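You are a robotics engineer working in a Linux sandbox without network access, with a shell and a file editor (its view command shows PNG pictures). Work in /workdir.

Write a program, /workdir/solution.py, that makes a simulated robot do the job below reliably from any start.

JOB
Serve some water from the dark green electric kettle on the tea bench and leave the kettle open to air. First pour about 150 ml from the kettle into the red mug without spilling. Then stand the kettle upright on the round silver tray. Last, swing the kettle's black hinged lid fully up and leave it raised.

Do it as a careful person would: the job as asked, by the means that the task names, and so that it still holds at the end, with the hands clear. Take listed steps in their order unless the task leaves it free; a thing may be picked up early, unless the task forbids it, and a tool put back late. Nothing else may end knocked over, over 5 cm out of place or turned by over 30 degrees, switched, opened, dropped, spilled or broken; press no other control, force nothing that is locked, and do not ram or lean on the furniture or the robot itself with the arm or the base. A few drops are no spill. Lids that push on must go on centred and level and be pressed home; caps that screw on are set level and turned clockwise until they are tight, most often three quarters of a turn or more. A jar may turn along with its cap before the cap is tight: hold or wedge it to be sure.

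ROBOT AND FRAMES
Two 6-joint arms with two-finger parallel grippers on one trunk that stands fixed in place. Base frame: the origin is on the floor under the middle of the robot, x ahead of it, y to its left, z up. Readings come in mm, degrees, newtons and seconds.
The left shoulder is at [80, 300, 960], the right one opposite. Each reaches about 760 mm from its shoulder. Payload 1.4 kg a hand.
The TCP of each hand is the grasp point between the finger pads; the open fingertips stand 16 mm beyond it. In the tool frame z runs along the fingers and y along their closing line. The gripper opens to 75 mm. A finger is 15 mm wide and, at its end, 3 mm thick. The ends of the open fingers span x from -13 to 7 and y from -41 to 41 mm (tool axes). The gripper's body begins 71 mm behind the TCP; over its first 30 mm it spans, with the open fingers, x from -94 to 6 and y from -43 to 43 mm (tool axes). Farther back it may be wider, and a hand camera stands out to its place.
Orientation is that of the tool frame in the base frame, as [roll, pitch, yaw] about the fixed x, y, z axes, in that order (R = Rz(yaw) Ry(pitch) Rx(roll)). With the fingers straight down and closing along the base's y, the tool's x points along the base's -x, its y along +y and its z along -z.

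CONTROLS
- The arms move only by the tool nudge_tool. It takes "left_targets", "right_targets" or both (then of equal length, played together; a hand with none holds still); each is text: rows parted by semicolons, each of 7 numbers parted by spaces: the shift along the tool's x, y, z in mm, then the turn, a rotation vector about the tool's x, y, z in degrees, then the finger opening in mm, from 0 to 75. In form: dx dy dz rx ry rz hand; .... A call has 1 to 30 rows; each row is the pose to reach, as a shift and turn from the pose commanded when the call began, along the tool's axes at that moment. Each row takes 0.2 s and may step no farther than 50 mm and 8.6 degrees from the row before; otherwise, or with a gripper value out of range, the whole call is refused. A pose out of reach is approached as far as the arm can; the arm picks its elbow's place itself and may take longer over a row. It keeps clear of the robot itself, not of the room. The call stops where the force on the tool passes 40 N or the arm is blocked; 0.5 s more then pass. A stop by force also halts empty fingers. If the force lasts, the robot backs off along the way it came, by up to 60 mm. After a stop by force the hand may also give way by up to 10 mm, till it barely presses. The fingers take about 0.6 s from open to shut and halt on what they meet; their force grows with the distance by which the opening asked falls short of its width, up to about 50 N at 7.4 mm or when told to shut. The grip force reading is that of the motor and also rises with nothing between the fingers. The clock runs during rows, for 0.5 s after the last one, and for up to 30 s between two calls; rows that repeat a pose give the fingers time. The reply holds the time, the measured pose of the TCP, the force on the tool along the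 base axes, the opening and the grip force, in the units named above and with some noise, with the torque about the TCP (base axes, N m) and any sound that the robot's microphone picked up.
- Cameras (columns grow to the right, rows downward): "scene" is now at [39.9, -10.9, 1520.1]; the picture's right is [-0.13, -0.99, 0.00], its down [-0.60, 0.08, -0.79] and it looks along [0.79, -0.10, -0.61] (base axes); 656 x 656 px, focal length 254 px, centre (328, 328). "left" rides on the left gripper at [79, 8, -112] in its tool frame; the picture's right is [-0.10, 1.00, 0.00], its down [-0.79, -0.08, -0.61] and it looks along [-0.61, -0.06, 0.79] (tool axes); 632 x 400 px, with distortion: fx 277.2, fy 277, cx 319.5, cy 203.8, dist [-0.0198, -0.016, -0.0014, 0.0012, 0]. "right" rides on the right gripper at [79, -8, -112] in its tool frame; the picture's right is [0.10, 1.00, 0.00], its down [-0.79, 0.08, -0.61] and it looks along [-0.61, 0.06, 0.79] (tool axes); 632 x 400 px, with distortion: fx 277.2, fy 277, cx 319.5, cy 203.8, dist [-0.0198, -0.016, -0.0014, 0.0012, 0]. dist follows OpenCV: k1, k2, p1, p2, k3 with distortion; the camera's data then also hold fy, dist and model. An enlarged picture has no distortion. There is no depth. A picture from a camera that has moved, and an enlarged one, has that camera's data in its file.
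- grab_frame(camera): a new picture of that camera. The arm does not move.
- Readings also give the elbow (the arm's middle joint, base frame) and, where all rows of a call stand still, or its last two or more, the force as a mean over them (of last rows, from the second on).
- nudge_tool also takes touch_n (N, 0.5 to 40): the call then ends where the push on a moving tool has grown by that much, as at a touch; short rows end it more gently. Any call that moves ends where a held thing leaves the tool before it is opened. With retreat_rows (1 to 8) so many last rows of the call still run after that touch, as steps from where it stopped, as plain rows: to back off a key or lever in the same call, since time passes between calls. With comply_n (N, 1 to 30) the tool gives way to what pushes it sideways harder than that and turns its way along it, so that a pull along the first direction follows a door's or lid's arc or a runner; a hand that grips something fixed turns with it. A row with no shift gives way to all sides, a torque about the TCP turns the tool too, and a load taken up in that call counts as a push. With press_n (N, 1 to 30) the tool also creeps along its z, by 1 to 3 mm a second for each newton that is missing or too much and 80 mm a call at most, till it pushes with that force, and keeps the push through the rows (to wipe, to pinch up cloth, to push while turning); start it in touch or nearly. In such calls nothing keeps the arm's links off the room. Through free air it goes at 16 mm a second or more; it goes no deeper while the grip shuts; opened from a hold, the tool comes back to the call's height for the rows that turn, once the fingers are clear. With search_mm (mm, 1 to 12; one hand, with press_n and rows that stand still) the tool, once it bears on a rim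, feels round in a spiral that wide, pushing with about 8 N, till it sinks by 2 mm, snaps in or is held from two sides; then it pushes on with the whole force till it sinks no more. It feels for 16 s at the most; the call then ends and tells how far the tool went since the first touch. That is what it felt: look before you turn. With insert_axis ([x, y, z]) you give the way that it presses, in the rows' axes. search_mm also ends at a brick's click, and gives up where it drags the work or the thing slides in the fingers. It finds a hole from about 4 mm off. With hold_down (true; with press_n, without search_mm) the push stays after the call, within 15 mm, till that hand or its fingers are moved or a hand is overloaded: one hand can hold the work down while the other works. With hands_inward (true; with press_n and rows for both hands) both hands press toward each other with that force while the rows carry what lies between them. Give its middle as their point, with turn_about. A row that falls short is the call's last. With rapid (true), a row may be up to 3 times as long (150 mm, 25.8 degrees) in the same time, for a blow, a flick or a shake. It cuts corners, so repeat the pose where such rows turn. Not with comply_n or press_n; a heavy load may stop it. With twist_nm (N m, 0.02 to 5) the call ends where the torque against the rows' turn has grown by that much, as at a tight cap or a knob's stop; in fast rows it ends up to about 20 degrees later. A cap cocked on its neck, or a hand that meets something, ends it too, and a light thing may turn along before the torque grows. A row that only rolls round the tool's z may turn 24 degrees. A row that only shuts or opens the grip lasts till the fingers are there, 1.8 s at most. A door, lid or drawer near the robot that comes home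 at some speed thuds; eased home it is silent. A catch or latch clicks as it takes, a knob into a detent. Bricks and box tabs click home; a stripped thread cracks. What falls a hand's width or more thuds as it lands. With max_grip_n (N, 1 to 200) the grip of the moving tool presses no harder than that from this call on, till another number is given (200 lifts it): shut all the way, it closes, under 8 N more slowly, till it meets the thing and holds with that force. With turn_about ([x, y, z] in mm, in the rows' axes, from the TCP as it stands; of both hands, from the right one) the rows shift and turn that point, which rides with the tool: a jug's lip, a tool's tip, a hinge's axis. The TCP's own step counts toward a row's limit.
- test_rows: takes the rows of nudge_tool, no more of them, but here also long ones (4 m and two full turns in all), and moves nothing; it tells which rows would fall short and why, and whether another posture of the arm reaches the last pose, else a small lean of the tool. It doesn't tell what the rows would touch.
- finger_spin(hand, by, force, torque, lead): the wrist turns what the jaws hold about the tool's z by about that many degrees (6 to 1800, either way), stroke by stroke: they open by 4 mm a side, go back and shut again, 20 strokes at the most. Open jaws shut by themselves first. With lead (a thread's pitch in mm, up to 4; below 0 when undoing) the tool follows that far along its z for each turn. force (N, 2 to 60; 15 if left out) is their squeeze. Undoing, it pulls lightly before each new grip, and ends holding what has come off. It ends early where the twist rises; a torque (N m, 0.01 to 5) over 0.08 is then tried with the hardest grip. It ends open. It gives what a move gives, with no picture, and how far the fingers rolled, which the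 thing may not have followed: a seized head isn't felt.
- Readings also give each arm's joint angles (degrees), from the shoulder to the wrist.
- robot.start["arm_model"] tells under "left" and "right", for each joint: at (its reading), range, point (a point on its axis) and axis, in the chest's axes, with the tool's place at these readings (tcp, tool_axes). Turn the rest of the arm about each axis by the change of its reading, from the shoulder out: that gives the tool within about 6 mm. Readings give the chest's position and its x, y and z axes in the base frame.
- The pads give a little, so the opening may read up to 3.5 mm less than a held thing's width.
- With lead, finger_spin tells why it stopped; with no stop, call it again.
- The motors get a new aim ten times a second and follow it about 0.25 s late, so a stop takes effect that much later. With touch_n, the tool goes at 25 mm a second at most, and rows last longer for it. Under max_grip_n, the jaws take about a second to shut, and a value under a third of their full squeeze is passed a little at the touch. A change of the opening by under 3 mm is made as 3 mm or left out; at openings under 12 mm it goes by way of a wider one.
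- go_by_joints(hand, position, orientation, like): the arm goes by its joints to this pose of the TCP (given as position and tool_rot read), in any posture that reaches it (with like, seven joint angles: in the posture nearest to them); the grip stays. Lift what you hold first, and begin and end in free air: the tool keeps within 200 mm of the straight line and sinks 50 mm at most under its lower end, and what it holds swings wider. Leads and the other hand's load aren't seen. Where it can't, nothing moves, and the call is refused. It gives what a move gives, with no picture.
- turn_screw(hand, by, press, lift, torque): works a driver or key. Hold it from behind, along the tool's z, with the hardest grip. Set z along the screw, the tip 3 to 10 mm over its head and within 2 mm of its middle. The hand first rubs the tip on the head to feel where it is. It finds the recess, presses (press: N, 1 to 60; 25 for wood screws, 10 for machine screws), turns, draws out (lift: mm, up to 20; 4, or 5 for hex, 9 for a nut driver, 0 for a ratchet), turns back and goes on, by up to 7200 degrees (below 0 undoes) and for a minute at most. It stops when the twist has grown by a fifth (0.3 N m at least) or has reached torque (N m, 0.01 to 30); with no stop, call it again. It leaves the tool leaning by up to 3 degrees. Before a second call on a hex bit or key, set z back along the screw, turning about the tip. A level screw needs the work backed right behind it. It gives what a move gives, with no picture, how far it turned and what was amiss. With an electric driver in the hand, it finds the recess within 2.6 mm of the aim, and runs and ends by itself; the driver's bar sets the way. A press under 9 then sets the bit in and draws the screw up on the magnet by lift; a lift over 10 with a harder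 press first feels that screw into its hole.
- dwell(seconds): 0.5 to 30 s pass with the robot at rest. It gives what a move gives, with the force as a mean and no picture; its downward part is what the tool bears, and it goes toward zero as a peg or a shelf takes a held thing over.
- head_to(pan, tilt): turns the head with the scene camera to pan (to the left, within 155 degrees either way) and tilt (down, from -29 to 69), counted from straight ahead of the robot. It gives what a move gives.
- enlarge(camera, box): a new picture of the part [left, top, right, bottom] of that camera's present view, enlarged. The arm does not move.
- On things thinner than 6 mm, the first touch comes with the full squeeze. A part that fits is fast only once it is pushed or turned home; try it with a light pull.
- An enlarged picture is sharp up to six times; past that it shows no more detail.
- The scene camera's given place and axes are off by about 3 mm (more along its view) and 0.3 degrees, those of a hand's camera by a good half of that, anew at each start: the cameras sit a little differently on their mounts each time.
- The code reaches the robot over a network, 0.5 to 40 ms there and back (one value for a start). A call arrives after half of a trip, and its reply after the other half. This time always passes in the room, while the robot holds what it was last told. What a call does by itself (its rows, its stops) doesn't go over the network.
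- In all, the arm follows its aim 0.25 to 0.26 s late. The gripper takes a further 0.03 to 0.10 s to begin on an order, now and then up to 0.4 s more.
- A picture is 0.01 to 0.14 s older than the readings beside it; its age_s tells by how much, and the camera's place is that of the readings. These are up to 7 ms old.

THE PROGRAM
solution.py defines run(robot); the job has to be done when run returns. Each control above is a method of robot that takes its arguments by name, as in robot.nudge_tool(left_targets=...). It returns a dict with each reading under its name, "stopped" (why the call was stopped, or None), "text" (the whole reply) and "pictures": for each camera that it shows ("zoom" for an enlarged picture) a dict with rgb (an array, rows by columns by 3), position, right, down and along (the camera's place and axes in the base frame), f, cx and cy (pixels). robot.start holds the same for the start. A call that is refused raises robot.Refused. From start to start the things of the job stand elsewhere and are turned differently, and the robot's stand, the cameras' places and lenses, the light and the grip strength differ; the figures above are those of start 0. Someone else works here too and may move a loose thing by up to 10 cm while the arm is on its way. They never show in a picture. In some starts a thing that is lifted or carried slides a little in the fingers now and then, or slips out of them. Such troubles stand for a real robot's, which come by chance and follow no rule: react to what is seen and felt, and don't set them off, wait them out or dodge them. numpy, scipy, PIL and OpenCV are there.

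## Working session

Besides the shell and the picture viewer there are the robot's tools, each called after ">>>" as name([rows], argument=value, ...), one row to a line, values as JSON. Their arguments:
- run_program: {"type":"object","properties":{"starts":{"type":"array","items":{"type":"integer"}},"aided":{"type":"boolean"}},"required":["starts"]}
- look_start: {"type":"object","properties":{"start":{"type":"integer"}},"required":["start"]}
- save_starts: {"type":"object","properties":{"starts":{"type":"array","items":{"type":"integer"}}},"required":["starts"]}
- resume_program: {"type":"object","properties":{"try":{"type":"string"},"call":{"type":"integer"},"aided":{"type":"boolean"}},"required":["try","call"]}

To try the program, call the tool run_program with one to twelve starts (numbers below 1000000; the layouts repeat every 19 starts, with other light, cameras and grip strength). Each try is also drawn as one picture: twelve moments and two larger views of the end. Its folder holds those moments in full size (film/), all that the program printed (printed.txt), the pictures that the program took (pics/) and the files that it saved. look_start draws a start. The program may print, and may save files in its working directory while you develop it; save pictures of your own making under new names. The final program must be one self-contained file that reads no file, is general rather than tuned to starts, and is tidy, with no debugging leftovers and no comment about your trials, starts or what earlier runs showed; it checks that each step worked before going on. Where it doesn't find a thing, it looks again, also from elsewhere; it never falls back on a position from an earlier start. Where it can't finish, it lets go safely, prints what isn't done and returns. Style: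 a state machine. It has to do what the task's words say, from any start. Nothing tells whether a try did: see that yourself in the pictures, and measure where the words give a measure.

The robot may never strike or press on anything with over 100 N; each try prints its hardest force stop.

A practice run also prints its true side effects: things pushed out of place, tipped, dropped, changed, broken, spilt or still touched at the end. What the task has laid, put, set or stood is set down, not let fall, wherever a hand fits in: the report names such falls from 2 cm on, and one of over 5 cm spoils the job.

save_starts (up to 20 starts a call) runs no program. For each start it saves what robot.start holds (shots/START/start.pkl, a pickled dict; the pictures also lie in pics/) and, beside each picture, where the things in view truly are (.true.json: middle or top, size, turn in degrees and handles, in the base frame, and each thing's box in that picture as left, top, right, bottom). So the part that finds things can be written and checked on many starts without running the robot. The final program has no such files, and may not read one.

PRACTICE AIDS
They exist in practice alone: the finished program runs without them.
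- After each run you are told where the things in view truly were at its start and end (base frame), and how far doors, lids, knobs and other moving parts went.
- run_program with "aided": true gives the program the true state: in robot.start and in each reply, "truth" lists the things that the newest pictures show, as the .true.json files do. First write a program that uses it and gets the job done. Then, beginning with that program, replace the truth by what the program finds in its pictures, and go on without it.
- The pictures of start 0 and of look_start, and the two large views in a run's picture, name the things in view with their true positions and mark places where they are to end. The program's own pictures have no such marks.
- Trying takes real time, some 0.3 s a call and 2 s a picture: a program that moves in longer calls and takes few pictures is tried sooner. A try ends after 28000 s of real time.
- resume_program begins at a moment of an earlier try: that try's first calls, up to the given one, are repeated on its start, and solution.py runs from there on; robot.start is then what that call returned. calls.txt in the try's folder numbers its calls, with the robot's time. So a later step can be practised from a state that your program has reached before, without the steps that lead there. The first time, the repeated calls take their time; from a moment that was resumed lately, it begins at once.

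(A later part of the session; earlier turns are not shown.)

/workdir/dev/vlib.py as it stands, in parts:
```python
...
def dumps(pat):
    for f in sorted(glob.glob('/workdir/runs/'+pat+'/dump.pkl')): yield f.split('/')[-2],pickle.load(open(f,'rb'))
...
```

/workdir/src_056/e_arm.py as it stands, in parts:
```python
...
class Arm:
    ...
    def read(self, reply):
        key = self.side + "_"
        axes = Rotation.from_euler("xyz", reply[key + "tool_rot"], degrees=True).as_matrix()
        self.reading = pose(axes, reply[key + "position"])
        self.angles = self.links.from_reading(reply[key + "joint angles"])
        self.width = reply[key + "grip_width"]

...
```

```bash
cd /workdir && cat src/c_vision.py src/d_things.py
```

```text
# ---------------------------------------------------------------- fitting outlines to pictures

GREEN, RED, EDGE = range(3)     # what marks an outline: green inside it, red inside it, or any contrast
ENOUGH = 0.62                   # the share of a thing's outline that has to be found


def unit(v):
    return v / (np.linalg.norm(v, axis=-1, keepdims=True) + 1e-9)


def ring(radius, z, start=0.0, end=360.0):
    a = np.radians(np.linspace(start, end, int(abs(end - start) / 4) + 2))
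    return np.column_stack([radius * np.cos(a), radius * np.sin(a), np.full(len(a), float(z))])


def traced(corners, step=4.0):
    """Evenly spaced points along a chain of corners."""
    corners = np.asarray(corners, float)
    way = np.concatenate([[0.0], np.cumsum(np.linalg.norm(np.diff(corners, axis=0), axis=1))])
    n = max(2, round(way[-1] / step))
    return np.column_stack([np.interp((np.arange(n) + 0.5) * way[-1] / n, way, c) for c in corners.T])


def outline(eye, corners, cue, inside=None, radius=0.0, step=4.0):
    """Rows of point, outward direction across the line of sight, and cue. With no inside, both flanks of a tube."""
    points = traced(corners, step)
    across = unit(np.cross(points - eye, np.gradient(points, axis=0)))
    if inside is None:
        points, across = np.vstack([points, points]), np.vstack([across, -across])
    else:
        across *= np.sign(((points - inside) * across).sum(1, keepdims=True))
    return np.column_stack([points + radius * across, across, np.full(len(points), cue)])


def flanks(eye, profile, cue):
    """The two sides of a turned body with this profile of (radius, z)."""
    r, z = traced(profile).T
    cosine = (r - np.gradient(r, z) * (z - eye[2])) / math.hypot(eye[0], eye[1])
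    if np.abs(cosine).max() > 0.97:
        return np.zeros((0, 7))
    angles = [math.atan2(eye[1], eye[0]) + side * np.arccos(cosine) for side in (1, -1)]
    sides = [np.column_stack([r * np.cos(a), r * np.sin(a), z]) for a in angles]
    return np.vstack([outline(eye, side, cue, UP * z.mean()) for side in sides])


def rounded(eye, centre, radii):
    """The outline of an ellipsoid."""
    sight = unit((eye - centre) / radii)
    u = unit(np.cross(sight, [0.1, 0.2, 1.0]))
    circle = ring(1, 0)[:, :2] @ [u, np.cross(sight, u)]
    return outline(eye, centre + radii * circle, EDGE, centre, step=2.5)


def unhidden(eye, rows, solid):
    """The rows whose line of sight passes through no part of the solid."""
    points = rows[:, :3] + 1.5 * rows[:, 3:6]
    path = points[:, None] + unit(eye - points)[:, None] * np.r_[4:40:4, 40:220:9][:, None]
    return rows[~solid(path).any(1)]


def spread(shifts, turns, about=(0, 0, 0)):
    """The covariance of a pose that is unsure by these shifts along, and turns about, its own axes through a point."""
    twists = np.eye(6)
    twists[3:, :3] = np.cross(about, np.eye(3)) * math.pi / 180
    twists *= np.r_[np.broadcast_to(shifts, 3), np.broadcast_to(turns, 3)][:, None]
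    return twists.T @ twists


class View:
    """A picture, its camera, and the balls (centre and radius) of what may stand in front."""

    def __init__(self, picture, balls):
        axes = np.column_stack([picture["right"], picture["down"], picture["along"]])
        self.frame = pose(Rotation.from_matrix(axes).as_matrix(), picture["position"])
        self.f, self.centre = picture["f"], np.array([picture["cx"], picture["cy"]])
        self.size = np.array(picture["rgb"].shape[1::-1])
        self.balls = balls
        self.logs = np.log(cv2.GaussianBlur(np.asarray(picture["rgb"], np.float32), (0, 0), 0.8) + 8)
        hue = self.logs[..., 1] - self.logs[..., 0]
        hue -= np.median(np.append(hue[np.abs(hue + 0.08) < 0.2], -0.08))
        green, red = np.clip((hue - 0.12) / 0.24, 0, 1), np.clip((-hue - 0.12) / 0.6, 0, 1)
        self.cues = np.dstack([green, red, self.logs.mean(2)])

    def project(self, points):
        local = apply(inv(self.frame), points)
        return self.centre + self.f * local[..., :2] / np.maximum(local[..., 2:], 1.0)

    def on_level(self, pixels, z):
        """Where the pixels' rays meet the height z."""
        pixels = (np.asarray(pixels, float) - self.centre) / self.f
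        rays = np.concatenate([pixels, np.ones_like(pixels[..., :1])], -1) @ self.frame[:3, :3].T
        return self.frame[:3, 3] + rays * (z - self.frame[2, 3]) / rays[..., 2:]

    def sample(self, image, points):
        uv = self.project(points).astype(np.float32)
        return cv2.remap(image, uv[..., 0], uv[..., 1], cv2.INTER_LINEAR, borderMode=cv2.BORDER_REPLICATE)

    def shows(self, points):
        uv = self.project(points)
        return (sight_gaps(self.frame[:3, 3], points, self.balls) > 0) & ((uv > 3) & (uv < self.size - 4)).all(1)

    def edges(self, model, T, offsets):
        """The model's visible outline at the pose T, and how strongly an edge peaks at each offset across it."""
        rows = model(apply(inv(T), self.frame[:3, 3]))
        rows = rows[self.shows(apply(T, rows[:, :3]))]
        if len(rows) == 0:
            return rows, np.zeros((0, len(offsets)))
        points, across = apply(T, rows[:, :3]), rows[:, 3:6] @ T[:3, :3].T
        along = unit(np.cross(across, points - self.frame[:3, 3]))
        lines = points[:, None] + across[:, None] * offsets[:, None]
        half = max(0.7, offsets[1] - offsets[0]) * across[:, None]
        beside = [lines + a * along[:, None] for a in (-1.2, 0, 1.2)]
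        step = sum(self.sample(self.cues, line - half) - self.sample(self.cues, line + half) for line in beside) / 3
        contrast = np.abs(step[..., EDGE]) + 0.4 * np.abs(step[..., GREEN]) + 0.4 * np.abs(step[..., RED])
        cue = rows[:, 6:] if offsets[-1] > 10 else EDGE     # colour finds an outline from afar, contrast places it
        strength = np.where(cue == GREEN, step[..., GREEN], np.where(cue == RED, step[..., RED], contrast))
        strength = cv2.GaussianBlur(np.maximum(strength, 0), (5, 1), 1.0)
        peak = (strength > np.roll(strength, 1, 1)) & (strength >= np.roll(strength, -1, 1))
        peak[:, [0, -1]] = False
        peaks = peak * strength ** 2 / (strength ** 2 + 0.15 ** 2)
        return rows, peaks / np.maximum(1.0, peaks.sum(1, keepdims=True) / max(1.5, offsets[-1] / 8))


def evidence(view, model, T, width=1.5):
    """How many more of the model's visible points lie on edges than would by chance."""
    offsets = np.linspace(-2.5 * width, 2.5 * width, 17)
    rows, peaks = view.edges(model, T, offsets)
    return (peaks @ np.exp(-0.5 * (offsets / width) ** 2)).sum() - 0.25 * len(rows)


def fit(view, model, guess, unsure, reaches=(20.0, 10.0, 8.0, 5.0, 3.0)):
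    """Lays the model's outline on the view's edges near the guess; gives the evidence, the share found and the pose."""
    prior = np.linalg.inv(unsure)
    random = np.random.default_rng(1)
    twist, T, share = np.zeros(6), guess, 0.0
    for reach in reaches:
        offsets = np.linspace(-reach, reach, 65 if reach > 5 else 25)
        rows, peaks = view.edges(model, T, offsets)
        if len(rows) < 20:
            return -math.inf, 0.0, guess
        J = np.column_stack([rows[:, 3:6], np.cross(rows[:, :3], rows[:, 3:6]) * math.pi / 180])
        JJ = (J[:, :, None] * J[:, None, :]).reshape(-1, 36)
        scatter = np.linalg.inv(prior + JJ.mean(0).reshape(6, 6) * (1.5 / reach) ** 2)
        steps = random.multivariate_normal(np.zeros(6), scatter, 80 if reach > 5 else 8, check_valid="ignore")
        steps[0] = 0
        for width in np.maximum(reach / np.array([5.0, 9.0, 16.0]), 0.6):
            kernel = np.exp(-0.5 * ((offsets[:, None] - offsets) / width) ** 2)
            masses, moments = peaks @ kernel, (peaks * offsets) @ kernel
            for _ in range(4):
                cells = np.rint((steps @ J.T + reach) / (offsets[1] - offsets[0])).astype(int)
                at = np.arange(len(rows)), np.clip(cells, 0, len(offsets) - 1)
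                mass = masses[at]
                trust = 0.5 / width ** 2 / (mass + 0.2)
                normal = ((trust * mass) @ JJ).reshape(-1, 6, 6) + prior
                steps = np.linalg.solve(normal, ((trust * moments[at]) @ J - prior @ twist)[..., None])[..., 0]
        best = np.argmax(np.log(mass + 0.2).sum(1) - ((twist + steps) @ prior * (twist + steps)).sum(1))
        twist, share = twist + steps[best], (mass[best] > 0.15).sum() / max(len(rows), 80)
        T = T @ pose(Rotation.from_rotvec(steps[best, 3:], degrees=True).as_matrix(), steps[best, :3])
    return evidence(view, model, T, 0.9), share, T


def best_of(fits, least=ENOUGH):
    """The pose of the best fit, or None where too small a share of its outline is found."""
    _, share, T = max(fits, key=lambda result: result[0])
    return T if share > least else None


def best_fit(view, model, guesses, unsure, least=ENOUGH):
    return best_of([fit(view, model, guess, unsure) for guess in guesses], least)


def around(T, distance):
    """The pose, and the same shifted to six sides."""
    return [T] + [shift(*distance * (heading(a) + 0.5 * (-1) ** (a // 60) * UP)) @ T for a in range(0, 360, 60)]

# ---------------------------------------------------------------- the things

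BENCH = 920.0       # height of the bench top

# The kettle's frame stands on the middle of its foot, with x toward the handle.
BODY = np.array([[77.7, 16.6], [69.5, 105], [59.6, 195.6]])
HANDLE = np.array([[x, 0, z] for x, z in [(64, 180.5), (99.5, 180.5), (110, 177), (118.5, 168.5), (122.5, 157.5),
                                          (127, 67.5), (123, 58), (115, 50), (105.5, 45.5), (78, 45.5)]])
BAR, BAR_SLANT = np.array([124.0, 0, 126]), -2.8
SPOUT = np.array([-81.0, 0, 196])
LIP = [r * heading(a) + 196.5 * UP for r, a in [(60.5, 140), (63.3, 156), (73.5, 168), (79.5, 174), (81, 180),
                                                (79.5, 186), (73.5, 192), (63.3, 204), (60.5, 220)]]
GAUGE = np.array([r * heading(a) + z * UP for r, a, z in [(76.8, -111.5, 35), (65.8, -111.5, 145.5),
                                                          (65.8, -92.7, 145.5), (76.8, -92.7, 35), (76.8, -111.5, 35)]])
SWITCH = np.array([[100, -10, 26.3], [123, -10, 26.3], [123, 10, 26.3], [100, 10, 26.3]]) @ rot(UP, -59).T
LID = np.vstack([ring(56.8, 200.5, -135.5, 135.5), [56.8 * heading(-135.5) + 200.5 * UP]])
KNOB, KNOB_RADII = np.array([-14.5, 0, 223]), np.array([11.5, 11.5, 6.7])
HINGE, LID_AJAR, LID_OPEN = np.array([59.3, 0, 199]), 3.0, 82.0
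KETTLE_BALLS = np.array([[0, 0, 45, 86], [0, 0, 110, 76], [0, 0, 170, 68], [-14, 0, 218, 18], [-68, 0, 186, 20],
                         [112, 0, 56, 24], [124, 0, 95, 22], [124, 0, 132, 22], [108, 0, 170, 24], [57, -96, 26, 20.0]])

MUG_RADIUS, MUG_BORE, MUG_HEIGHT, MUG_DEPTH = 39.4, 35.6, 97.5, 92.0
MUG_BALLS = np.array([[0, 0, 62, 54], [0, 0, 28, 48]]
                     + [[*point, 30] for point in ring(54, 50)[::8]])       # its handle may be anywhere
ML_PER_MM = 3.9
TRAY_RADIUS, TRAY_FLOOR, TRAY_HEIGHT = 115.5, 68.5, 19.0
TRAY_BALLS = np.array([[*point, 20] for point in ring(TRAY_RADIUS - 14, TRAY_HEIGHT - 20)[::6]])


def lid_pose(angle):
    return shift(*HINGE) @ pose(rot([0, 1, 0], angle), np.zeros(3)) @ shift(*-HINGE)


def in_body(points):
    z = points[..., 2]
    top = np.where(points[..., 0] > -42, 199, 192)
    return (np.hypot(points[..., 0], points[..., 1]) < np.interp(z, BODY[:, 1], BODY[:, 0]) - 1.5) & (z > 0) & (z < top)


def in_kettle(points, lid):
    x, y, z = np.moveaxis(points, -1, 0)
    across, up = x - 102 + 0.05 * (z - 113), np.abs(z - 113) - 44.5
    loop = np.hypot(np.maximum(across, 0), np.maximum(up, 0)) + np.minimum(np.maximum(across, up), 0) - 23
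    handle = np.hypot(loop, y) < 11
    local = apply(inv(lid_pose(lid)), points)
    cover = (np.hypot(local[..., 0], local[..., 1]) < 58) & (local[..., 0] > -42) & (np.abs(local[..., 2] - 199) < 4.5)
    return in_body(points) | (handle & (x > 60)) | cover | ((((local - KNOB) / KNOB_RADII) ** 2).sum(-1) < 1)


def green_parts(eye, span=135):
    return np.vstack([flanks(eye, BODY, GREEN), outline(eye, ring(*BODY[0]), GREEN, 1e4 * UP),
                      outline(eye, ring(*BODY[2], -span, span), GREEN, -1e4 * UP)])


def lid_parts(eye, lid):
    T = lid_pose(lid)
    eye = apply(inv(T), eye)
    plug = [outline(eye, LID - 8.5 * UP, EDGE, 200 * UP)] if lid > 30 else []
    rows = np.vstack([outline(eye, LID, EDGE, 200 * UP, 3), rounded(eye, KNOB, KNOB_RADII), *plug])
    return np.column_stack([apply(T, rows[:, :3]), rows[:, 3:6] @ T[:3, :3].T, rows[:, 6]])


def body_model(eye):
    return unhidden(eye, green_parts(eye, 180), in_body)


def lid_model(eye, lid):
    return unhidden(eye, lid_parts(eye, lid), lambda points: in_kettle(points, lid))


def kettle_model(eye, lid=0.0):
    rows = np.vstack([green_parts(eye), lid_parts(eye, lid), outline(eye, HANDLE, EDGE, radius=11),
                      outline(eye, GAUGE, EDGE, GAUGE[:4].mean(0)), outline(eye, SWITCH, EDGE, SWITCH.mean(0), 2),
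                      outline(eye, LIP, EDGE, 197 * UP, step=3)])
    return unhidden(eye, rows, lambda points: in_kettle(points, lid))


def mug_model(eye):
    near, top = bearing(eye), MUG_HEIGHT * UP
    bore = outline(eye, ring(MUG_BORE, MUG_HEIGHT), RED, top, step=2.5) * [1, 1, 1, -1, -1, -1, 1]
    return np.vstack([bore, flanks(eye, [[38.2, 8], [38.8, MUG_HEIGHT]], RED),
                      outline(eye, ring(MUG_RADIUS, MUG_HEIGHT, near + 95, near + 265), RED, top, step=2.5),
                      outline(eye, ring(38.2, 4, near - 80, near + 80), RED, top)])


def tray_model(eye):
    return np.vstack([outline(eye, ring(TRAY_RADIUS, TRAY_HEIGHT), EDGE, TRAY_HEIGHT * UP),
                      outline(eye, ring(TRAY_FLOOR, 4), EDGE, 4 * UP, step=8)])


def patches(view, cue, height, least, most):
    """The places, at this height and within reach, of the green or red patches that cover so many square mm."""
    count, _, stats, middles = cv2.connectedComponentsWithStats((view.cues[..., cue] > 0.6).astype(np.uint8))
    found = []
    for i in range(1, count):
        place = view.on_level(middles[i], height)
        depth = apply(inv(view.frame), place)[2]
        area = stats[i, cv2.CC_STAT_AREA] * (depth / view.f) ** 2
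        if depth > 0 and least < area < most and 200 < place[0] < 850 and abs(place[1]) < 650:
            found.append((area, place))
    return [place for _, place in sorted(found, key=lambda item: -item[0])]


def from_above(view, z):
    """The picture's log brightness as a map at the height z, 2 mm a cell, and the cells' places."""
    places = np.stack(np.meshgrid(np.arange(150.0, 900, 2), np.arange(-640.0, 640, 2), [z], indexing="ij"), -1)[:, :, 0]
    return view.sample(view.cues, places)[..., EDGE], places


def round_places(view):
    """The likeliest places of a bright disc of the tray's size."""
    light, places = from_above(view, BENCH + TRAY_HEIGHT)
    light = cv2.GaussianBlur(light, (0, 0), 1.2)
    pad = int(TRAY_RADIUS / 2) + 6
    light = np.pad(light, pad, mode="edge")
    score = np.zeros(places.shape[:2], np.float32)
    for direction in ring(1, 0)[::2, :2]:
        inner, outer = (np.roll(light, -np.rint(direction * r / 2).astype(int), (0, 1))[pad:-pad, pad:-pad]
                        for r in (TRAY_RADIUS - 5, TRAY_RADIUS + 6))
        score += np.clip(inner - outer, -0.3, 0.3)
    found = []
    for _ in range(3):
        i, j = np.unravel_index(score.argmax(), score.shape)
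        found.append(places[i, j])
        score[max(i - 20, 0):i + 20, max(j - 20, 0):j + 20] = -np.inf
    return found


def front_edge(view, things):
    """The bench's front edge, the first long straight line in front of the things: its inward normal and its offset."""
    best, sides = None, np.arange(-450.0, 450, 6)
    for angle in np.arange(-16, 16.1, 0.5):
        normal, along = heading(angle), heading(angle + 90)
        offsets = np.arange(max(170, min(p @ normal for p in things) - 30), 150, -2)
        light = view.sample(view.cues, offsets[:, None, None] * normal + sides[:, None] * along + BENCH * UP)[..., EDGE]
        steps = np.abs(np.median(light[2:] - light[:-2], axis=1))
        if best is None or (steps ** 2).sum() > best[0]:
            best = (steps ** 2).sum(), normal, offsets[1 + np.argmax(steps > min(0.12, 0.5 * steps.max()))]
    return best[1:]


def wall_colours(view, mug):
    """Depths below the mug's rim, and at each the blueness of the inner wall where the view shows it."""
    eye = apply(inv(mug), view.frame[:3, 3])
    depths = np.arange(4.0, MUG_DEPTH - 1)
    wall = ring(MUG_BORE, MUG_HEIGHT, bearing(eye) + 120, bearing(eye) + 240) - depths[:, None, None] * UP
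    mouth = wall + (eye - wall) * ((MUG_HEIGHT - wall[..., 2:]) / (eye[2] - wall[..., 2:]))
    wall = apply(mug, wall)
    seen = np.hypot(mouth[..., 0], mouth[..., 1]) < MUG_BORE - 4.5
    seen &= view.shows(wall.reshape(-1, 3)).reshape(seen.shape)
    logs = view.sample(view.logs, wall)
    seen &= logs.max(-1) < math.log(252)        # overexposure changes the hue
    rows = np.flatnonzero(seen.sum(1) >= 6)
    return depths[rows], np.array([np.median((logs[i, :, 2] - logs[i, :, 0])[seen[i]]) for i in rows])


def water_in(view, mug):
    """The least and the most water, in ml, that the view into the mug allows."""
    depths, blue = wall_colours(view, mug)
    if len(depths) < 20:
        return 0.0, math.inf
    steps = np.array([blue[i + 1:i + 4].mean() - blue[max(0, i - 4):i - 1].mean() for i in range(12, len(blue) - 2)])
    if steps.max() < 0.06:
        return 0.0, (MUG_DEPTH - depths[-4]) * ML_PER_MM
    i = 12 + steps.argmax()
    rises = np.maximum(np.diff(blue[i - 3:i + 3]), 0)
    water = (MUG_DEPTH - (depths[i - 3:i + 2] + 0.5) @ rises / rises.sum()) * ML_PER_MM
    return water, water


def kettle_near(view, place, lids):
    """The pose of a standing kettle near the place."""
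    body = best_fit(view, body_model, around(shift(*place[:2], BENCH), 30), spread([25, 25, 6], [0.3, 0.3, 0.01]), 0.5)
    if body is None:
        return None
    fits, poses = [], np.array([standing(body[:3, 3], yaw) for yaw in range(0, 360, 5)])
    for model in (partial(kettle_model, lid=lid) for lid in lids):
        scores = np.array([evidence(view, model, T, 2.5) for T in poses])
        tops = np.flatnonzero((scores >= np.roll(scores, 1)) & (scores >= np.roll(scores, -1)))
        likely = poses[tops[np.argsort(-scores[tops])[:4]]]
        fits += [fit(view, model, T, spread([8, 8, 6], [0.5, 0.5, 4]), (12.0, 6.0, 3.0)) for T in likely]
    return best_of(fits, 0.6)


def lid_angle(view, kettle):
    return max(range(int(LID_OPEN) + 3), key=lambda lid: evidence(view, partial(lid_model, lid=lid), kettle))
```

```bash
cd /workdir && cat src/a_math.py src/e_arm.py; cat dev/vlib.py; nproc
```

```text
"""Pours 150 ml from the green kettle into the red mug, stands the kettle on the tray, and raises its lid.

The head camera finds the things by fitting their outlines, and each hand is lined up by its own camera before it
grips. The right hand carries and pours while the left camera watches the spout and the water in the mug. Then the
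right hand holds the kettle down while the left one frees the lid, and the left one swings the lid up.
"""
import itertools
import math
from contextlib import suppress
from functools import partial

import cv2
import numpy as np
from scipy.optimize import least_squares
from scipy.spatial.distance import cdist
from scipy.spatial.transform import Rotation

# ---------------------------------------------------------------- geometry (mm, degrees, newtons)

UP = np.array([0.0, 0.0, 1.0])
NOTHING = np.zeros((0, 4))


def rot(axis, degrees):
    x, y, z = np.asarray(axis, float) / np.linalg.norm(axis)
    cross = np.array([[0, -z, y], [z, 0, -x], [-y, x, 0]])
    angle = math.radians(degrees)
    return np.eye(3) + math.sin(angle) * cross + (1 - math.cos(angle)) * cross @ cross


def rotvec(R):
    return np.degrees(Rotation.from_matrix(R).as_rotvec())


def pose(R, p):
    T = np.eye(4)
    T[:3, :3], T[:3, 3] = R, p
    return T


def shift(x=0.0, y=0.0, z=0.0):
    return pose(np.eye(3), [x, y, z])


def inv(T):
    return pose(T[:3, :3].T, -T[:3, :3].T @ T[:3, 3])


def apply(T, points):
    return np.asarray(points, float) @ T[:3, :3].T + T[:3, 3]


def heading(degrees):
    return np.array([math.cos(math.radians(degrees)), math.sin(math.radians(degrees)), 0.0])


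def bearing(v):
    return math.degrees(math.atan2(v[1], v[0]))


def wrap(degrees):
    return (degrees + 180.0) % 360.0 - 180.0


def standing(p, yaw):
    return pose(rot(UP, yaw), p)


def lean(T):
    return math.degrees(math.acos(min(1.0, max(-1.0, T[2, 2]))))


def blend(A, B, s):
    turn = Rotation.from_matrix(A[:3, :3].T @ B[:3, :3]).as_rotvec()
    return pose(A[:3, :3] @ Rotation.from_rotvec(turn * s).as_matrix(), A[:3, 3] * (1 - s) + B[:3, 3] * s)


def gap(A, B):
    cosine = (np.trace(A[:3, :3].T @ B[:3, :3]) - 1) / 2
    return np.linalg.norm(A[:3, 3] - B[:3, 3]), math.degrees(math.acos(min(1.0, max(-1.0, cosine))))


def between(A, B, step=15.0, turn=4.0):
    """Poses from just after A up to B."""
    far, angle = gap(A, B)
    n = max(1, math.ceil(far / step), math.ceil(angle / turn))
    return [blend(A, B, (i + 1) / n) for i in range(n)]


def placed(T, balls):
    """Balls, as rows of centre and radius, moved by T."""
    return np.column_stack([apply(T, balls[:, :3]), balls[:, 3]])


def room(A, B):
    """The least gap between two sets of balls."""
    return (cdist(A[:, :3], B[:, :3]) - A[:, 3:] - B[:, 3]).min()


def sight_gaps(eye, points, balls):
    """The gap that each point's line of sight leaves to the nearest ball."""
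    sight, centres = points - eye, balls[:, :3] - eye
    s = np.clip(sight @ centres.T / (sight ** 2).sum(1, keepdims=True), 0, 1)
    return (np.linalg.norm(s[..., None] * sight[:, None] - centres, axis=2) - balls[:, 3]).min(1, initial=np.inf)


def hand_axes(yaw, pitch):
    """Tool axes with the fingers along the heading yaw, pitched down, and closing horizontally."""
    return rot(UP, yaw) @ rot([0, 1, 0], pitch + 90)


class Linkage:
    """One arm's kinematics. Joints: bearing, shoulder, elbow, wrist pitch, wrist yaw, roll."""

    ROOT, UPPER, FORE, BEND, LINK, HAND, OFFSET = 20.0, 264.0, 252.3, 13.76, 74.0, 166.3, 44.0
    LOW = np.array([-148.0, -88, 2, -88, -88, -118])
    HIGH = np.array([148.0, 118, 175, 88, 88, 118])
    STIFFNESS = np.array([80.0, 80, 80, 10, 10, 10])      # N m per radian
    FINGER = np.array([[0.0, 1, 10, 9], [-4, 4, -5, 13], [-9, 8, -23, 18], [-14, 12, -43, 24], [-55, 0, -52, 32]])
    PALM = np.array([[-15.0, 40, -74, 26], [-15, -40, -74, 26], [-18, 0, -82, 38], [-62, 0, -85, 48],
                     [-44, 0, -130, 42], [-44, 0, -172, 42], [-85, 0, -166, 42]])
    CAMERA = np.array([[42.0, 0, -110, 22], [74, 0, -118, 24], [97, 0, -127, 19]])

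    def __init__(self, side):
        self.sign = 1.0 if side == "left" else -1.0
        self.base = np.array([60.0, 300.0 * self.sign, 960.0])

    def from_reading(self, a):
        return np.array([-self.sign * a[0], a[1], a[3], a[4], self.sign * (a[5] - 90), -self.sign * a[6]])

    def chain(self, q):
        """A point on each joint's axis, each axis, and the tool's pose."""
        out, left = heading(q[0]), heading(q[0] + 90)

        def along(a):
            return out * math.sin(math.radians(a)) + UP * math.cos(math.radians(a))

        shoulder = self.base + self.ROOT * out
        elbow = shoulder + self.UPPER * along(q[1])
        fore = elbow + self.FORE * along(q[1] + q[2] - self.BEND)
        link, under = along(q[1] + q[2] + q[3]), along(q[1] + q[2] + q[3] + 90)
        wrist = fore + self.LINK * link
        c, s = math.cos(math.radians(q[4])), math.sin(math.radians(q[4]))
        z, side = c * link + s * left, c * left - s * link
        c, s = math.cos(math.radians(q[5])), math.sin(math.radians(q[5]))
        x, y = c * under + s * side, c * side - s * under
        tool = pose(np.column_stack([x, y, z]), wrist + self.HAND * z + self.OFFSET * x)
        origins = np.array([self.base, shoulder, elbow, fore, wrist, wrist])
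        return origins, np.array([UP, left, left, left, -under, z]), tool

    def tool(self, q):
        return self.chain(q)[2]

    def wrist(self, T):
        """The way from the arm's root to its wrist, for a tool pose."""
        return apply(T, [-self.OFFSET, 0, -self.HAND]) - self.base

    def solve(self, T):
        """The joints for a tool pose, or None where it is too far."""
        x, z, w = T[:3, 0], T[:3, 2], self.wrist(T)
        out, left = heading(bearing(w)), heading(bearing(w) + 90)
        sine = max(-1.0, min(1.0, z @ left))
        a = math.atan2(z @ out, z[2])
        if a < -math.pi / 2:
            a += 2 * math.pi
        link, under = out * math.sin(a) + UP * math.cos(a), out * math.cos(a) - UP * math.sin(a)
        side = math.sqrt(1 - sine * sine) * left - sine * link
        r, h = w @ out - self.ROOT - self.LINK * math.sin(a), w[2] - self.LINK * math.cos(a)
        c = (r * r + h * h - self.UPPER ** 2 - self.FORE ** 2) / (2 * self.UPPER * self.FORE)
        if abs(c) > 1:
            return None
        e = math.acos(c)
        shoulder = math.degrees(math.atan2(r, h) - math.atan2(self.FORE * math.sin(e), self.UPPER + self.FORE * c))
        elbow = math.degrees(e) + self.BEND
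        return np.array([bearing(w), shoulder, elbow, math.degrees(a) - shoulder - elbow,
                         math.degrees(math.asin(sine)), math.degrees(math.atan2(x @ side, x @ under))])

    def margin(self, q):
        """Degrees left to the nearest joint limit or to the stretched elbow."""
        if q is None:
            return -99.0
        return float(min((q - self.LOW).min(), (self.HIGH - q).min(), q[2] - self.BEND - 12))

    def offset(self, q, force, point, couple=(0, 0, 0)):
        """How far beyond q the soft joints must aim for the tool to exert a force at its point, and a couple."""
        origins, axes, tool = self.chain(q)
        torque = ((np.cross(apply(tool, point) - origins, force) / 1000 + couple) * axes).sum(1)
        return np.degrees(torque / self.STIFFNESS)

    def balls(self, q, opening):
        """The arm as balls; the camera's come last."""
        origins, _, tool = self.chain(q)
        finger = self.FINGER + [0, opening / 2, 0, 0]
        s = np.linspace(0, 1, 6)[:, None]
        shoulder, elbow, fore = origins[1:4]
        links = np.vstack([shoulder + s[3:] * (elbow - shoulder), elbow + s[1:] * (fore - elbow)])
        return np.vstack([np.column_stack([links, np.full(len(links), 42.0)]),
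                          placed(tool, np.vstack([finger, finger * [1, -1, 1, 1], self.PALM, self.CAMERA]))])

    def arc(self, A, B):
        """Poses from A to B that swing about the arm's root and so keep the wrist's attitude."""
        a, b = (standing(self.base, bearing(self.wrist(T))) for T in (A, B))
        shares = np.linspace(0, 1, len(between(A, B)) + 1)[1:]
        return [blend(a, b, s) @ blend(inv(a) @ A, inv(b) @ B, s) for s in shares]

# ---------------------------------------------------------------- arms and cameras

NO_LOAD = np.zeros(6)


class Trouble(Exception):
    """A step did not go as planned."""


def enlarged(robot, camera, whole, point=None, radius=0.0):
    """A new undistorted picture of all that the view shows, or of a ball in it."""
    box = np.r_[0, 0, whole.size]
    if point is not None:
        middle, half = whole.project(point), radius * whole.f / max(50.0, apply(inv(whole.frame), point)[2])
        box = np.clip(np.r_[middle - half, middle + half], 0, np.tile(whole.size, 2))
        if min(box[2:] - box[:2]) < 16:
            raise Trouble("the %s camera does not face the work" % camera)
    return robot.enlarge(camera=camera, box=[int(v) for v in box])["pictures"]["zoom"]


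def nudge(robot, plans, **options):
    """Plays each arm's rows of commanded poses."""
    reply = robot.nudge_tool(**{arm.side + "_targets": arm.targets(rows) for arm, rows in plans.items()}, **options)
    stop = reply["stopped"] or next((str(reply[key]) for key in reply if "out of reach" in key), None)
    for arm, rows in plans.items():
        arm.read(reply)
        arm.command = rows[-1]
        if stop:
            arm.command, arm.goal, arm.trim, arm.load = arm.reading, arm.joints, np.zeros(6), NO_LOAD
    if stop:
        raise Trouble(stop)


class Arm:
    """One soft arm. It aims past its goal by what its load, its friction and its misread joints take away."""

    FREE, GENTLE, LOADED, CREEP = (42.0, 7.5), (14.0, 4.0), (18.0, 3.0), (5.0, 1.5)     # mm and degrees a row

    def __init__(self, robot, side):
        self.robot, self.side, self.links = robot, side, Linkage(side)
        self.bias, self.trim = np.zeros(6), np.zeros(6)
        self.load, self.centre = NO_LOAD, np.zeros(3)           # force and couple exerted, and the point of the force
        self.grip = 75.0
        self.read(robot.start)
        self.command, self.goal = self.reading, self.joints
        self.lens = View(robot.start["pictures"][side], NOTHING)
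        self.mount = inv(self.reading) @ self.lens.frame
        self.rest = np.array([50 * self.links.sign, -55, 135, 20, 0, 0])

    def read(self, reply):
        key = self.side + "_"
        axes = Rotation.from_euler("xyz", reply[key + "tool_rot"], degrees=True).as_matrix()
        self.reading = pose(axes, reply[key + "position"])
        self.angles = self.links.from_reading(reply[key + "joint angles"])
        self.width = reply[key + "grip_width"]

    @property
    def joints(self):
        return self.angles - self.bias

    @property
    def pose(self):
        return self.links.tool(self.joints)

    @property
    def target(self):
        return self.links.tool(self.goal)

    def above_goal(self):
        return self.pose[2, 3] - self.target[2, 3]

    def balls(self):
        return self.links.balls(self.joints, self.width)

    def look(self, others, point=None, radius=0.0):
        self.lens.frame = self.pose @ self.mount
        view = View(enlarged(self.robot, self.side, self.lens, point, radius),
                    np.vstack([self.balls()[:-len(Linkage.CAMERA)], others]))
        view.frame = self.pose @ inv(self.reading) @ view.frame
        return view

    def correct(self, seen, true, turn=1.0):
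        """Notes that what its camera saw at one pose truly has another; the seen turn is unsure by so many degrees."""
        joints, thing = self.joints, inv(self.pose) @ seen

        def misfit(change):
            D = inv(true) @ self.links.tool(joints + change) @ thing
            return np.r_[D[:3, 3] / 0.3, rotvec(D[:3, :3]) / turn, change / [1.5, 1.5, 1.5, 3, 3, 3]]

        change = least_squares(misfit, np.zeros(6)).x
        self.bias, self.goal = self.bias - change, self.goal + change

    def joints_for(self, T):
        q = self.links.solve(T)
        if self.links.margin(q) < 0:
            raise Trouble("a pose is out of the %s arm's reach" % self.side)
        return q

    def lead(self, q, load):
        """The joints to ask for so that the arm gets to q under the load."""
        offset = self.links.offset(q, load[:3], self.centre, load[3:])
        return np.clip(q + self.bias + self.trim + offset, Linkage.LOW, Linkage.HIGH)

    def aim(self, q, load):
        return self.links.tool(self.lead(q, load))

    def targets(self, rows):
        steps = [inv(self.command) @ T for T in rows]
        return "; ".join(" ".join("%.3f" % v for v in (*D[:3, 3], *rotvec(D[:3, :3]), self.grip)) for D in steps)

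    def follow(self, path, pace, load=None):
        """Runs through the joint path at the pace. A load is taken up before the path, or given up after it."""
        load = self.load if load is None else load
        ramp = np.linspace(self.load, load, 5)[1:] if (load != self.load).any() else []
        if load[2] > self.load[2]:
            stages = [(self.goal, part) for part in ramp] + [(q, load) for q in path]
        else:
            stages = [(q, self.load) for q in path] + [(path[-1], part) for part in ramp]
        commands = [self.command] + [self.aim(*stage) for stage in stages]
        steps = [max(far / pace[0], angle / pace[1], 1e-6) for far, angle in map(gap, commands[:-1], commands[1:])]
        marks = np.concatenate([[0.0], np.cumsum(steps)])
        calls = math.ceil(marks[-1] * max(np.divide(pace, self.FREE)) / 27)     # rather go faster than halt on the way
        for call in range(calls):
            length = marks[-1] / calls
            n = min(30, math.ceil(length) + (3 if length > 1.5 else 0))
            speed = np.minimum(np.minimum(np.arange(1, n + 1), np.arange(n, 0, -1)), 4.0)
            rows = []
            for at in length * (call + np.cumsum(speed) / speed.sum()):
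                i = min(max(int(np.searchsorted(marks, at)), 1), len(steps))
                rows.append(blend(commands[i - 1], commands[i], min(1.0, (at - marks[i - 1]) / steps[i - 1])))
            nudge(self.robot, {self: rows})
        self.goal, self.load = path[-1], load

    def trace(self, poses, pace, load=None):
        self.follow([self.joints_for(T) for T in poses], pace, load)

    def line(self, T, pace, load=None):
        self.trace(between(self.target, T, 10.0, 2.0), pace, load)

    def settle(self, within=2.0, tries=3):
        """Trims the aim till the joints agree with the goal."""
        for _ in range(tries):
            far, angle = gap(self.pose, self.target)
            if far < within and angle < within / 2:
                return
            self.trim += 0.7 * np.clip(self.goal - self.joints, -4, 4)
            self.follow([self.goal], self.GENTLE)

    def relax(self):
        """Stops pushing: the place where the tool has got to becomes the goal."""
        self.trim = np.zeros(6)
        self.follow([self.joints], self.GENTLE, NO_LOAD)

    def hang(self, load):
        """Notes that the arm, which was stopped, has sunk under this load since its command was reset."""
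        self.load, self.command = load, self.aim(self.goal, load)

    def fingers(self, opening):
        self.grip = opening
        nudge(self.robot, {self: [self.command] * 4})

    def travel(self, goal, clearance, opening):
        """Goes to the joints by a way that keeps clear; clearance tells the gap that a set of balls leaves."""
        start = self.goal

        def gap_at(q):
            return clearance(self.links.balls(q, max(opening, self.width)))

        def leg(a, b):
            return list(np.linspace(a, b, int(np.abs(b - a).max() / 2.5) + 2)[1:])

        ends = [(q, gap_at(q) - 3) for q in (start, goal)]

        def needed(q):
            return min(35, *(there + 0.5 * np.abs(q - end).max() for end, there in ends))

        def free(a, b):
            return all(gap_at(q) > needed(q) for q in leg(a, b))

        def stops():
            if free(start, goal):
                return []
            random = np.random.default_rng(2)
            vias = start + random.uniform(size=(400, 1)) * (goal - start)
            vias += random.normal(0, 25, (400, 6)) * random.uniform(0.2, 1.4, (400, 1))
            first, last = [], []
            for via in sorted(vias, key=lambda q: np.linalg.norm(q - start) + np.linalg.norm(q - goal)):
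                if self.links.margin(via) < 8 or gap_at(via) < 35:
                    continue
                out, home = free(start, via), free(via, goal)
                if out and home:
                    return [via]
                for pair in [[via, q] for q in last if out] + [[q, via] for q in first if home]:
                    if free(*pair):
                        return pair
                first, last = first + [via] * out, last + [via] * home
            raise Trouble("the %s arm finds no free way" % self.side)

        corners = [start, *stops(), goal]
        self.grip, self.trim = opening, np.zeros(6)
        for a, b in zip(corners, corners[1:]):
            self.follow(leg(a, b), self.FREE)
        if gap(self.reading, self.command)[0] > 18:     # a free arm rests at its command, so a stop has shifted that
            self.command = self.reading
            self.follow([goal], self.GENTLE)


class Head:
    """The scene camera, with its height set right by things that stand on the bench."""

    def __init__(self, robot, arms):
        self.robot, self.arms, self.rise, self.whole = robot, arms, 0.0, None

    def view(self, picture, others=NOTHING):
        view = View(picture, np.vstack([arm.balls() for arm in self.arms] + [others]))
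        view.frame[2, 3] += self.rise
        return view

    def wide(self):
        self.whole = self.view(self.robot.grab_frame(camera="scene")["pictures"]["scene"])
        return self.whole

    def close(self, point, radius, others=NOTHING):
        return self.view(enlarged(self.robot, "scene", self.whole, point, radius), others)
import pickle,sys,json,glob,os,time
for f in ('a_math','c_vision','d_things','e_arm','f_plan'):
    if os.path.exists('/workdir/src/%s.py'%f): exec(open('/workdir/src/%s.py'%f).read())
np.set_printoptions(precision=1,suppress=True,linewidth=200)
NONE=np.zeros((0,4))
def loadpic(f):
    c=json.load(open(f+'.json')); c['rgb']=cv2.imread(f+'.png')[:,:,::-1].copy()
    if 'dist' in c:
        Km=np.array([[c['f'],0,c['cx']],[0,c['fy'],c['cy']],[0,0,1]]); K2=Km.copy(); K2[1,1]=c['f']
        c['rgb']=cv2.undistort(c['rgb'],Km,np.array(c['dist'],float),None,K2)
    return c
def overlay(pic,view,items,S=1,gamma=0.7):
    im=cv2.resize((255*(pic['rgb']/255.)**gamma).astype(np.uint8)[:,:,::-1],None,fx=S,fy=S,interpolation=cv2.INTER_CUBIC)
    for model,T,*col in items:
        off=np.linspace(-3,3,25)
        rows,peaks=view.edges(model,T,off)
        ok=(peaks@np.exp(-0.5*(off/0.6)**2))>0.15
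        for (u,v),o in zip((view.project(apply(T,rows[:,:3]))+.5)*S-.5,ok):
            cv2.circle(im,(int(round(u*4)),int(round(v*4))),4,col[0] if col else (0,255,255) if o else (255,0,255),-1,cv2.LINE_AA,2)
    return im
def sheet(ims,cols,w,out='/tmp/m.png'):
    ims=[cv2.resize(i,(w,int(i.shape[0]*w/i.shape[1])),interpolation=cv2.INTER_AREA) for i in ims]
    rows=[ims[j:j+cols] for j in range(0,len(ims),cols)]
    hs=[max(i.shape[0] for i in r) for r in rows]
    W=np.zeros((sum(hs),cols*w,3),np.uint8)
    for j,r in enumerate(rows):
        for k,i in enumerate(r): W[sum(hs[:j]):sum(hs[:j])+i.shape[0],k*w:k*w+w]=i
    cv2.imwrite(out,W)
def diff(A,B):
    D=inv(A)@B
    return np.r_[D[:3,3],rotvec(D[:3,:3])]
def plot(curves,xr,yr,W=900,H=400,gx=10,gy=0.05):
    im=np.full((H,W,3),255,np.uint8)
    X=lambda x:int((x-xr[0])/(xr[1]-xr[0])*W); Y=lambda y:int(H-(y-yr[0])/(yr[1]-yr[0])*H)
    for x in np.arange(math.ceil(xr[0]/gx)*gx,xr[1],gx): cv2.line(im,(X(x),0),(X(x),H),(220,)*3); cv2.putText(im,'%g'%x,(X(x),H-4),0,.4,(0,0,0))
    for y in np.arange(math.ceil(yr[0]/gy)*gy,yr[1],gy): cv2.line(im,(0,Y(y)),(W,Y(y)),(220,)*3); cv2.putText(im,'%.2f'%y,(0,Y(y)),0,.4,(0,0,0))
    for i,(x,y) in enumerate(curves):
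        col=cv2.cvtColor(np.uint8([[[int(150*i/max(1,len(curves)-1)),255,200]]]),cv2.COLOR_HSV2BGR)[0,0].tolist()
        cv2.polylines(im,[np.array([[X(a),Y(b)] for a,b in zip(x,y)],np.int32)],False,col,1,cv2.LINE_AA)
    return im
def dumpview(e):
    v=View(dict(rgb=cv2.imdecode(e['png'],1),right=e['frame'][:3,0],down=e['frame'][:3,1],along=e['frame'][:3,2],position=e['frame'][:3,3],f=e['f'],cx=e['centre'][0],cy=e['centre'][1]),e['balls'])
    v.rgb=cv2.imdecode(e['png'],1); return v
def dumps(pat):
    for f in sorted(glob.glob('/workdir/runs/'+pat+'/dump.pkl')): yield f.split('/')[-2],pickle.load(open(f,'rb'))
def residuals(v,model,T,reach=5):
    off=np.linspace(-reach,reach,int(reach*8)+1); rows,peaks=v.edges(model,T,off)
    w=peaks*np.exp(-0.5*(off/3)**2); i=w.argmax(1); ok=peaks[np.arange(len(i)),i]>0.2
    return rows,np.where(ok,off[i],np.nan)
def dumped(run,pred=lambda d:True):
    out=[]
    for d in pickle.load(open('/workdir/runs/%s/dump.pkl'%run,'rb')):
        if not pred(d): continue
        F=d['frame']; pic=dict(rgb=cv2.imdecode(d['png'],1),right=F[:3,0],down=F[:3,1],along=F[:3,2],position=F[:3,3],f=d['f'],cx=d['centre'][0],cy=d['centre'][1])
        out.append((d,pic,View(pic,d['balls'])))
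    return out
def agreement(view, model, T):
    offsets = np.linspace(-4, 4, 17)
    rows, peaks = view.edges(model, T, offsets)
    return (peaks @ np.exp(-0.5 * (offsets / 1.5) ** 2)).sum() / max(len(rows), 30)
2
```

```bash
cd /workdir && sed -n 1,191p src/y_dev.py | grep -n "line_up\|dump" ; ls runs | sed 's/_start.*//' | sort | uniq -c | tail -20; ls runs/*/dump.pkl | wc -l; cat > /tmp/q.py <<'E'
exec(open('/workdir/dev/vlib.py').read())
n=0
for r,D in dumps('0[45]*'):
    L=[d for d in D if d['who']=='line_up']
    print(r,len(L),[int(round(np.linalg.norm(d['guesses'][1][:3,3]-d['guesses'][0][:3,3])/1.118)) for d in L])
print(L[0].keys())
E
python3 /tmp/q.py
```

```text
96:    D.setdefault("dump", []).append(dict(call=view.call, who=inspect.stack()[1].function, name=name, lid=getattr(model, "keywords", {}).get("lid", 0), guesses=guesses, a=a, T=B, found=found, total=total,
139:    D["ckpt"].append(pickle.dumps(dict(state=name, call=D["calls"], truth=D.get("truth"), job=own(job, "left", "right", "head", "layout", "engaged"), engaged={a.side: d for a, d in job.engaged.items()},
159:    D.update(calls=0, clock=0, dump=[], ckpt=[])
168:    pickle.dump(D.get("dump"), open("dump.pkl", "wb"))
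169:    pickle.dump(D["ckpt"], open("ckpt.pkl", "wb"))
189:    D["dump"].append(dict(call=view.call, who="pour", name="kettle", guesses=[expected], T=T, K=true_kettle(), mug=true_mug(), frame=view.frame.copy(), f=view.f, centre=view.centre, balls=view.balls, png=view.png))
      1 039
      1 040
      6 041
      6 042
      1 043
      6 044
      1 045
      4 046
      1 047
      4 048
      4 049
     10 050
     10 051
      1 052
      1 053
      6 054
      1 055
     10 056
      9 057
      4 058
70
040_start18 10 [15, 5, 15, 5, 15, 5, 15, 5, 15, 5]
041_start100 10 [15, 5, 15, 5, 15, 5, 15, 5, 15, 5]
041_start104 26 [15, 5, 15, 5, 15, 5, 15, 5, 15, 5, 15, 5, 15, 5, 15, 5, 15, 5, 15, 5, 15, 5, 15, 5, 15, 15]
041_start107 12 [15, 5, 15, 5, 5, 15, 5, 15, 5, 5, 15, 5]
041_start96 10 [15, 5, 15, 5, 5, 15, 5, 15, 5, 5]
041_start97 8 [15, 5, 15, 5, 15, 5, 15, 5]
041_start98 10 [15, 5, 15, 5, 15, 5, 15, 5, 15, 5]
042_start114 10 [15, 5, 15, 5, 15, 5, 15, 5, 15, 5]
042_start118 15 [15, 5, 5, 15, 5, 15, 5, 15, 5, 15, 5, 15, 5, 15, 5]
042_start120 9 [15, 5, 15, 5, 5, 15, 5, 15, 5]
042_start121 10 [15, 5, 15, 5, 15, 5, 15, 5, 15, 5]
042_start122 13 [15, 5, 15, 5, 5, 15, 5, 15, 5, 15, 5, 15, 5]
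042_start124 10 [15, 5, 15, 5, 15, 5, 15, 5, 15, 5]
043_start114 0 []
044_start125 9 [15, 5, 15, 5, 15, 5, 5, 15, 5]
044_start127 8 [15, 5, 15, 5, 15, 5, 15, 5]
044_start128 18 [15, 5, 15, 5, 5, 15, 5, 15, 5, 15, 5, 5, 15, 5, 5, 15, 5, 5]
044_start129 10 [15, 5, 15, 5, 15, 5, 15, 5, 15, 5]
044_start130 8 [15, 5, 15, 5, 15, 5, 15, 5]
044_start133 10 [15, 5, 15, 5, 15, 5, 15, 5, 15, 5]
045_start128 2 [15, 5]
046_start117 10 [15, 5, 15, 5, 15, 5, 15, 5, 15, 5]
046_start128 10 [15, 5, 15, 5, 5, 15, 5, 15, 5, 5]
046_start131 13 [15, 5, 15, 5, 15, 5, 15, 5, 5, 15, 5, 15, 5]
046_start132 14 [15, 5, 15, 5, 15, 5, 15, 5, 5, 15, 5, 15, 5, 5]
047_start128 22 [15, 5, 15, 5, 15, 5, 15, 5, 5, 15, 5, 15, 5, 5, 15, 5, 5, 15, 5, 15, 5, 5]
048_start134 3 [15, 15, 5]
048_start137 10 [15, 15, 5, 15, 5, 15, 5, 5, 15, 5]
048_start140 5 [15, 15, 5, 15, 5]
048_start142 32 [15, 15, 5, 5, 15, 5, 15, 5, 15, 5, 15, 5, 15, 5, 15, 5, 15, 5, 15, 5, 15, 5, 15, 5, 15, 5, 15, 5, 15, 5, 15, 5]
049_start134 10 [15, 15, 5, 15, 5, 5, 15, 5, 15, 5]
049_start137 16 [15, 15, 5, 15, 5, 15, 5, 5, 15, 5, 15, 5, 15, 5, 15, 5]
049_start140 11 [15, 15, 5, 15, 5, 15, 5, 15, 5, 15, 5]
049_start142 19 [15, 15, 5, 15, 5, 15, 5, 15, 5, 15, 5, 15, 5, 5, 15, 5, 15, 5, 5]
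052_start212 6 [15, 5, 15, 5, 15, 5]
053_start212 15 [15, 5, 15, 5, 15, 5, 15, 5, 15, 5, 5, 15, 5, 15, 5]
054_start212 10 [15, 5, 15, 5, 15, 5, 15, 5, 15, 5]
054_start221 21 [15, 5, 15, 5, 5, 15, 5, 15, 5, 15, 5, 15, 5, 15, 5, 15, 5, 15, 5, 15, 5]
054_start230 8 [15, 5, 15, 5, 15, 5, 15, 5]
054_start231 13 [15, 5, 15, 5, 15, 5, 15, 5, 15, 5, 15, 5, 5]
054_start235 12 [15, 5, 5, 15, 5, 15, 5, 15, 5, 15, 5, 5]
054_start250 12 [15, 5, 15, 5, 15, 5, 15, 5, 15, 5, 15, 5]
055_start221 9 [15, 5, 5, 15, 5, 15, 5, 15, 5]
058_start261 2 [15, 5]
058_start271 4 [15, 5, 15, 5]
058_start276 4 [15, 5, 15, 5]
058_start278 4 [15, 5, 15, 5]
dict_keys(['call', 'who', 'name', 'lid', 'guesses', 'a', 'T', 'found', 'total', 'K', 'mug', 'tray', 'frame', 'f', 'centre', 'balls', 'png'])
```

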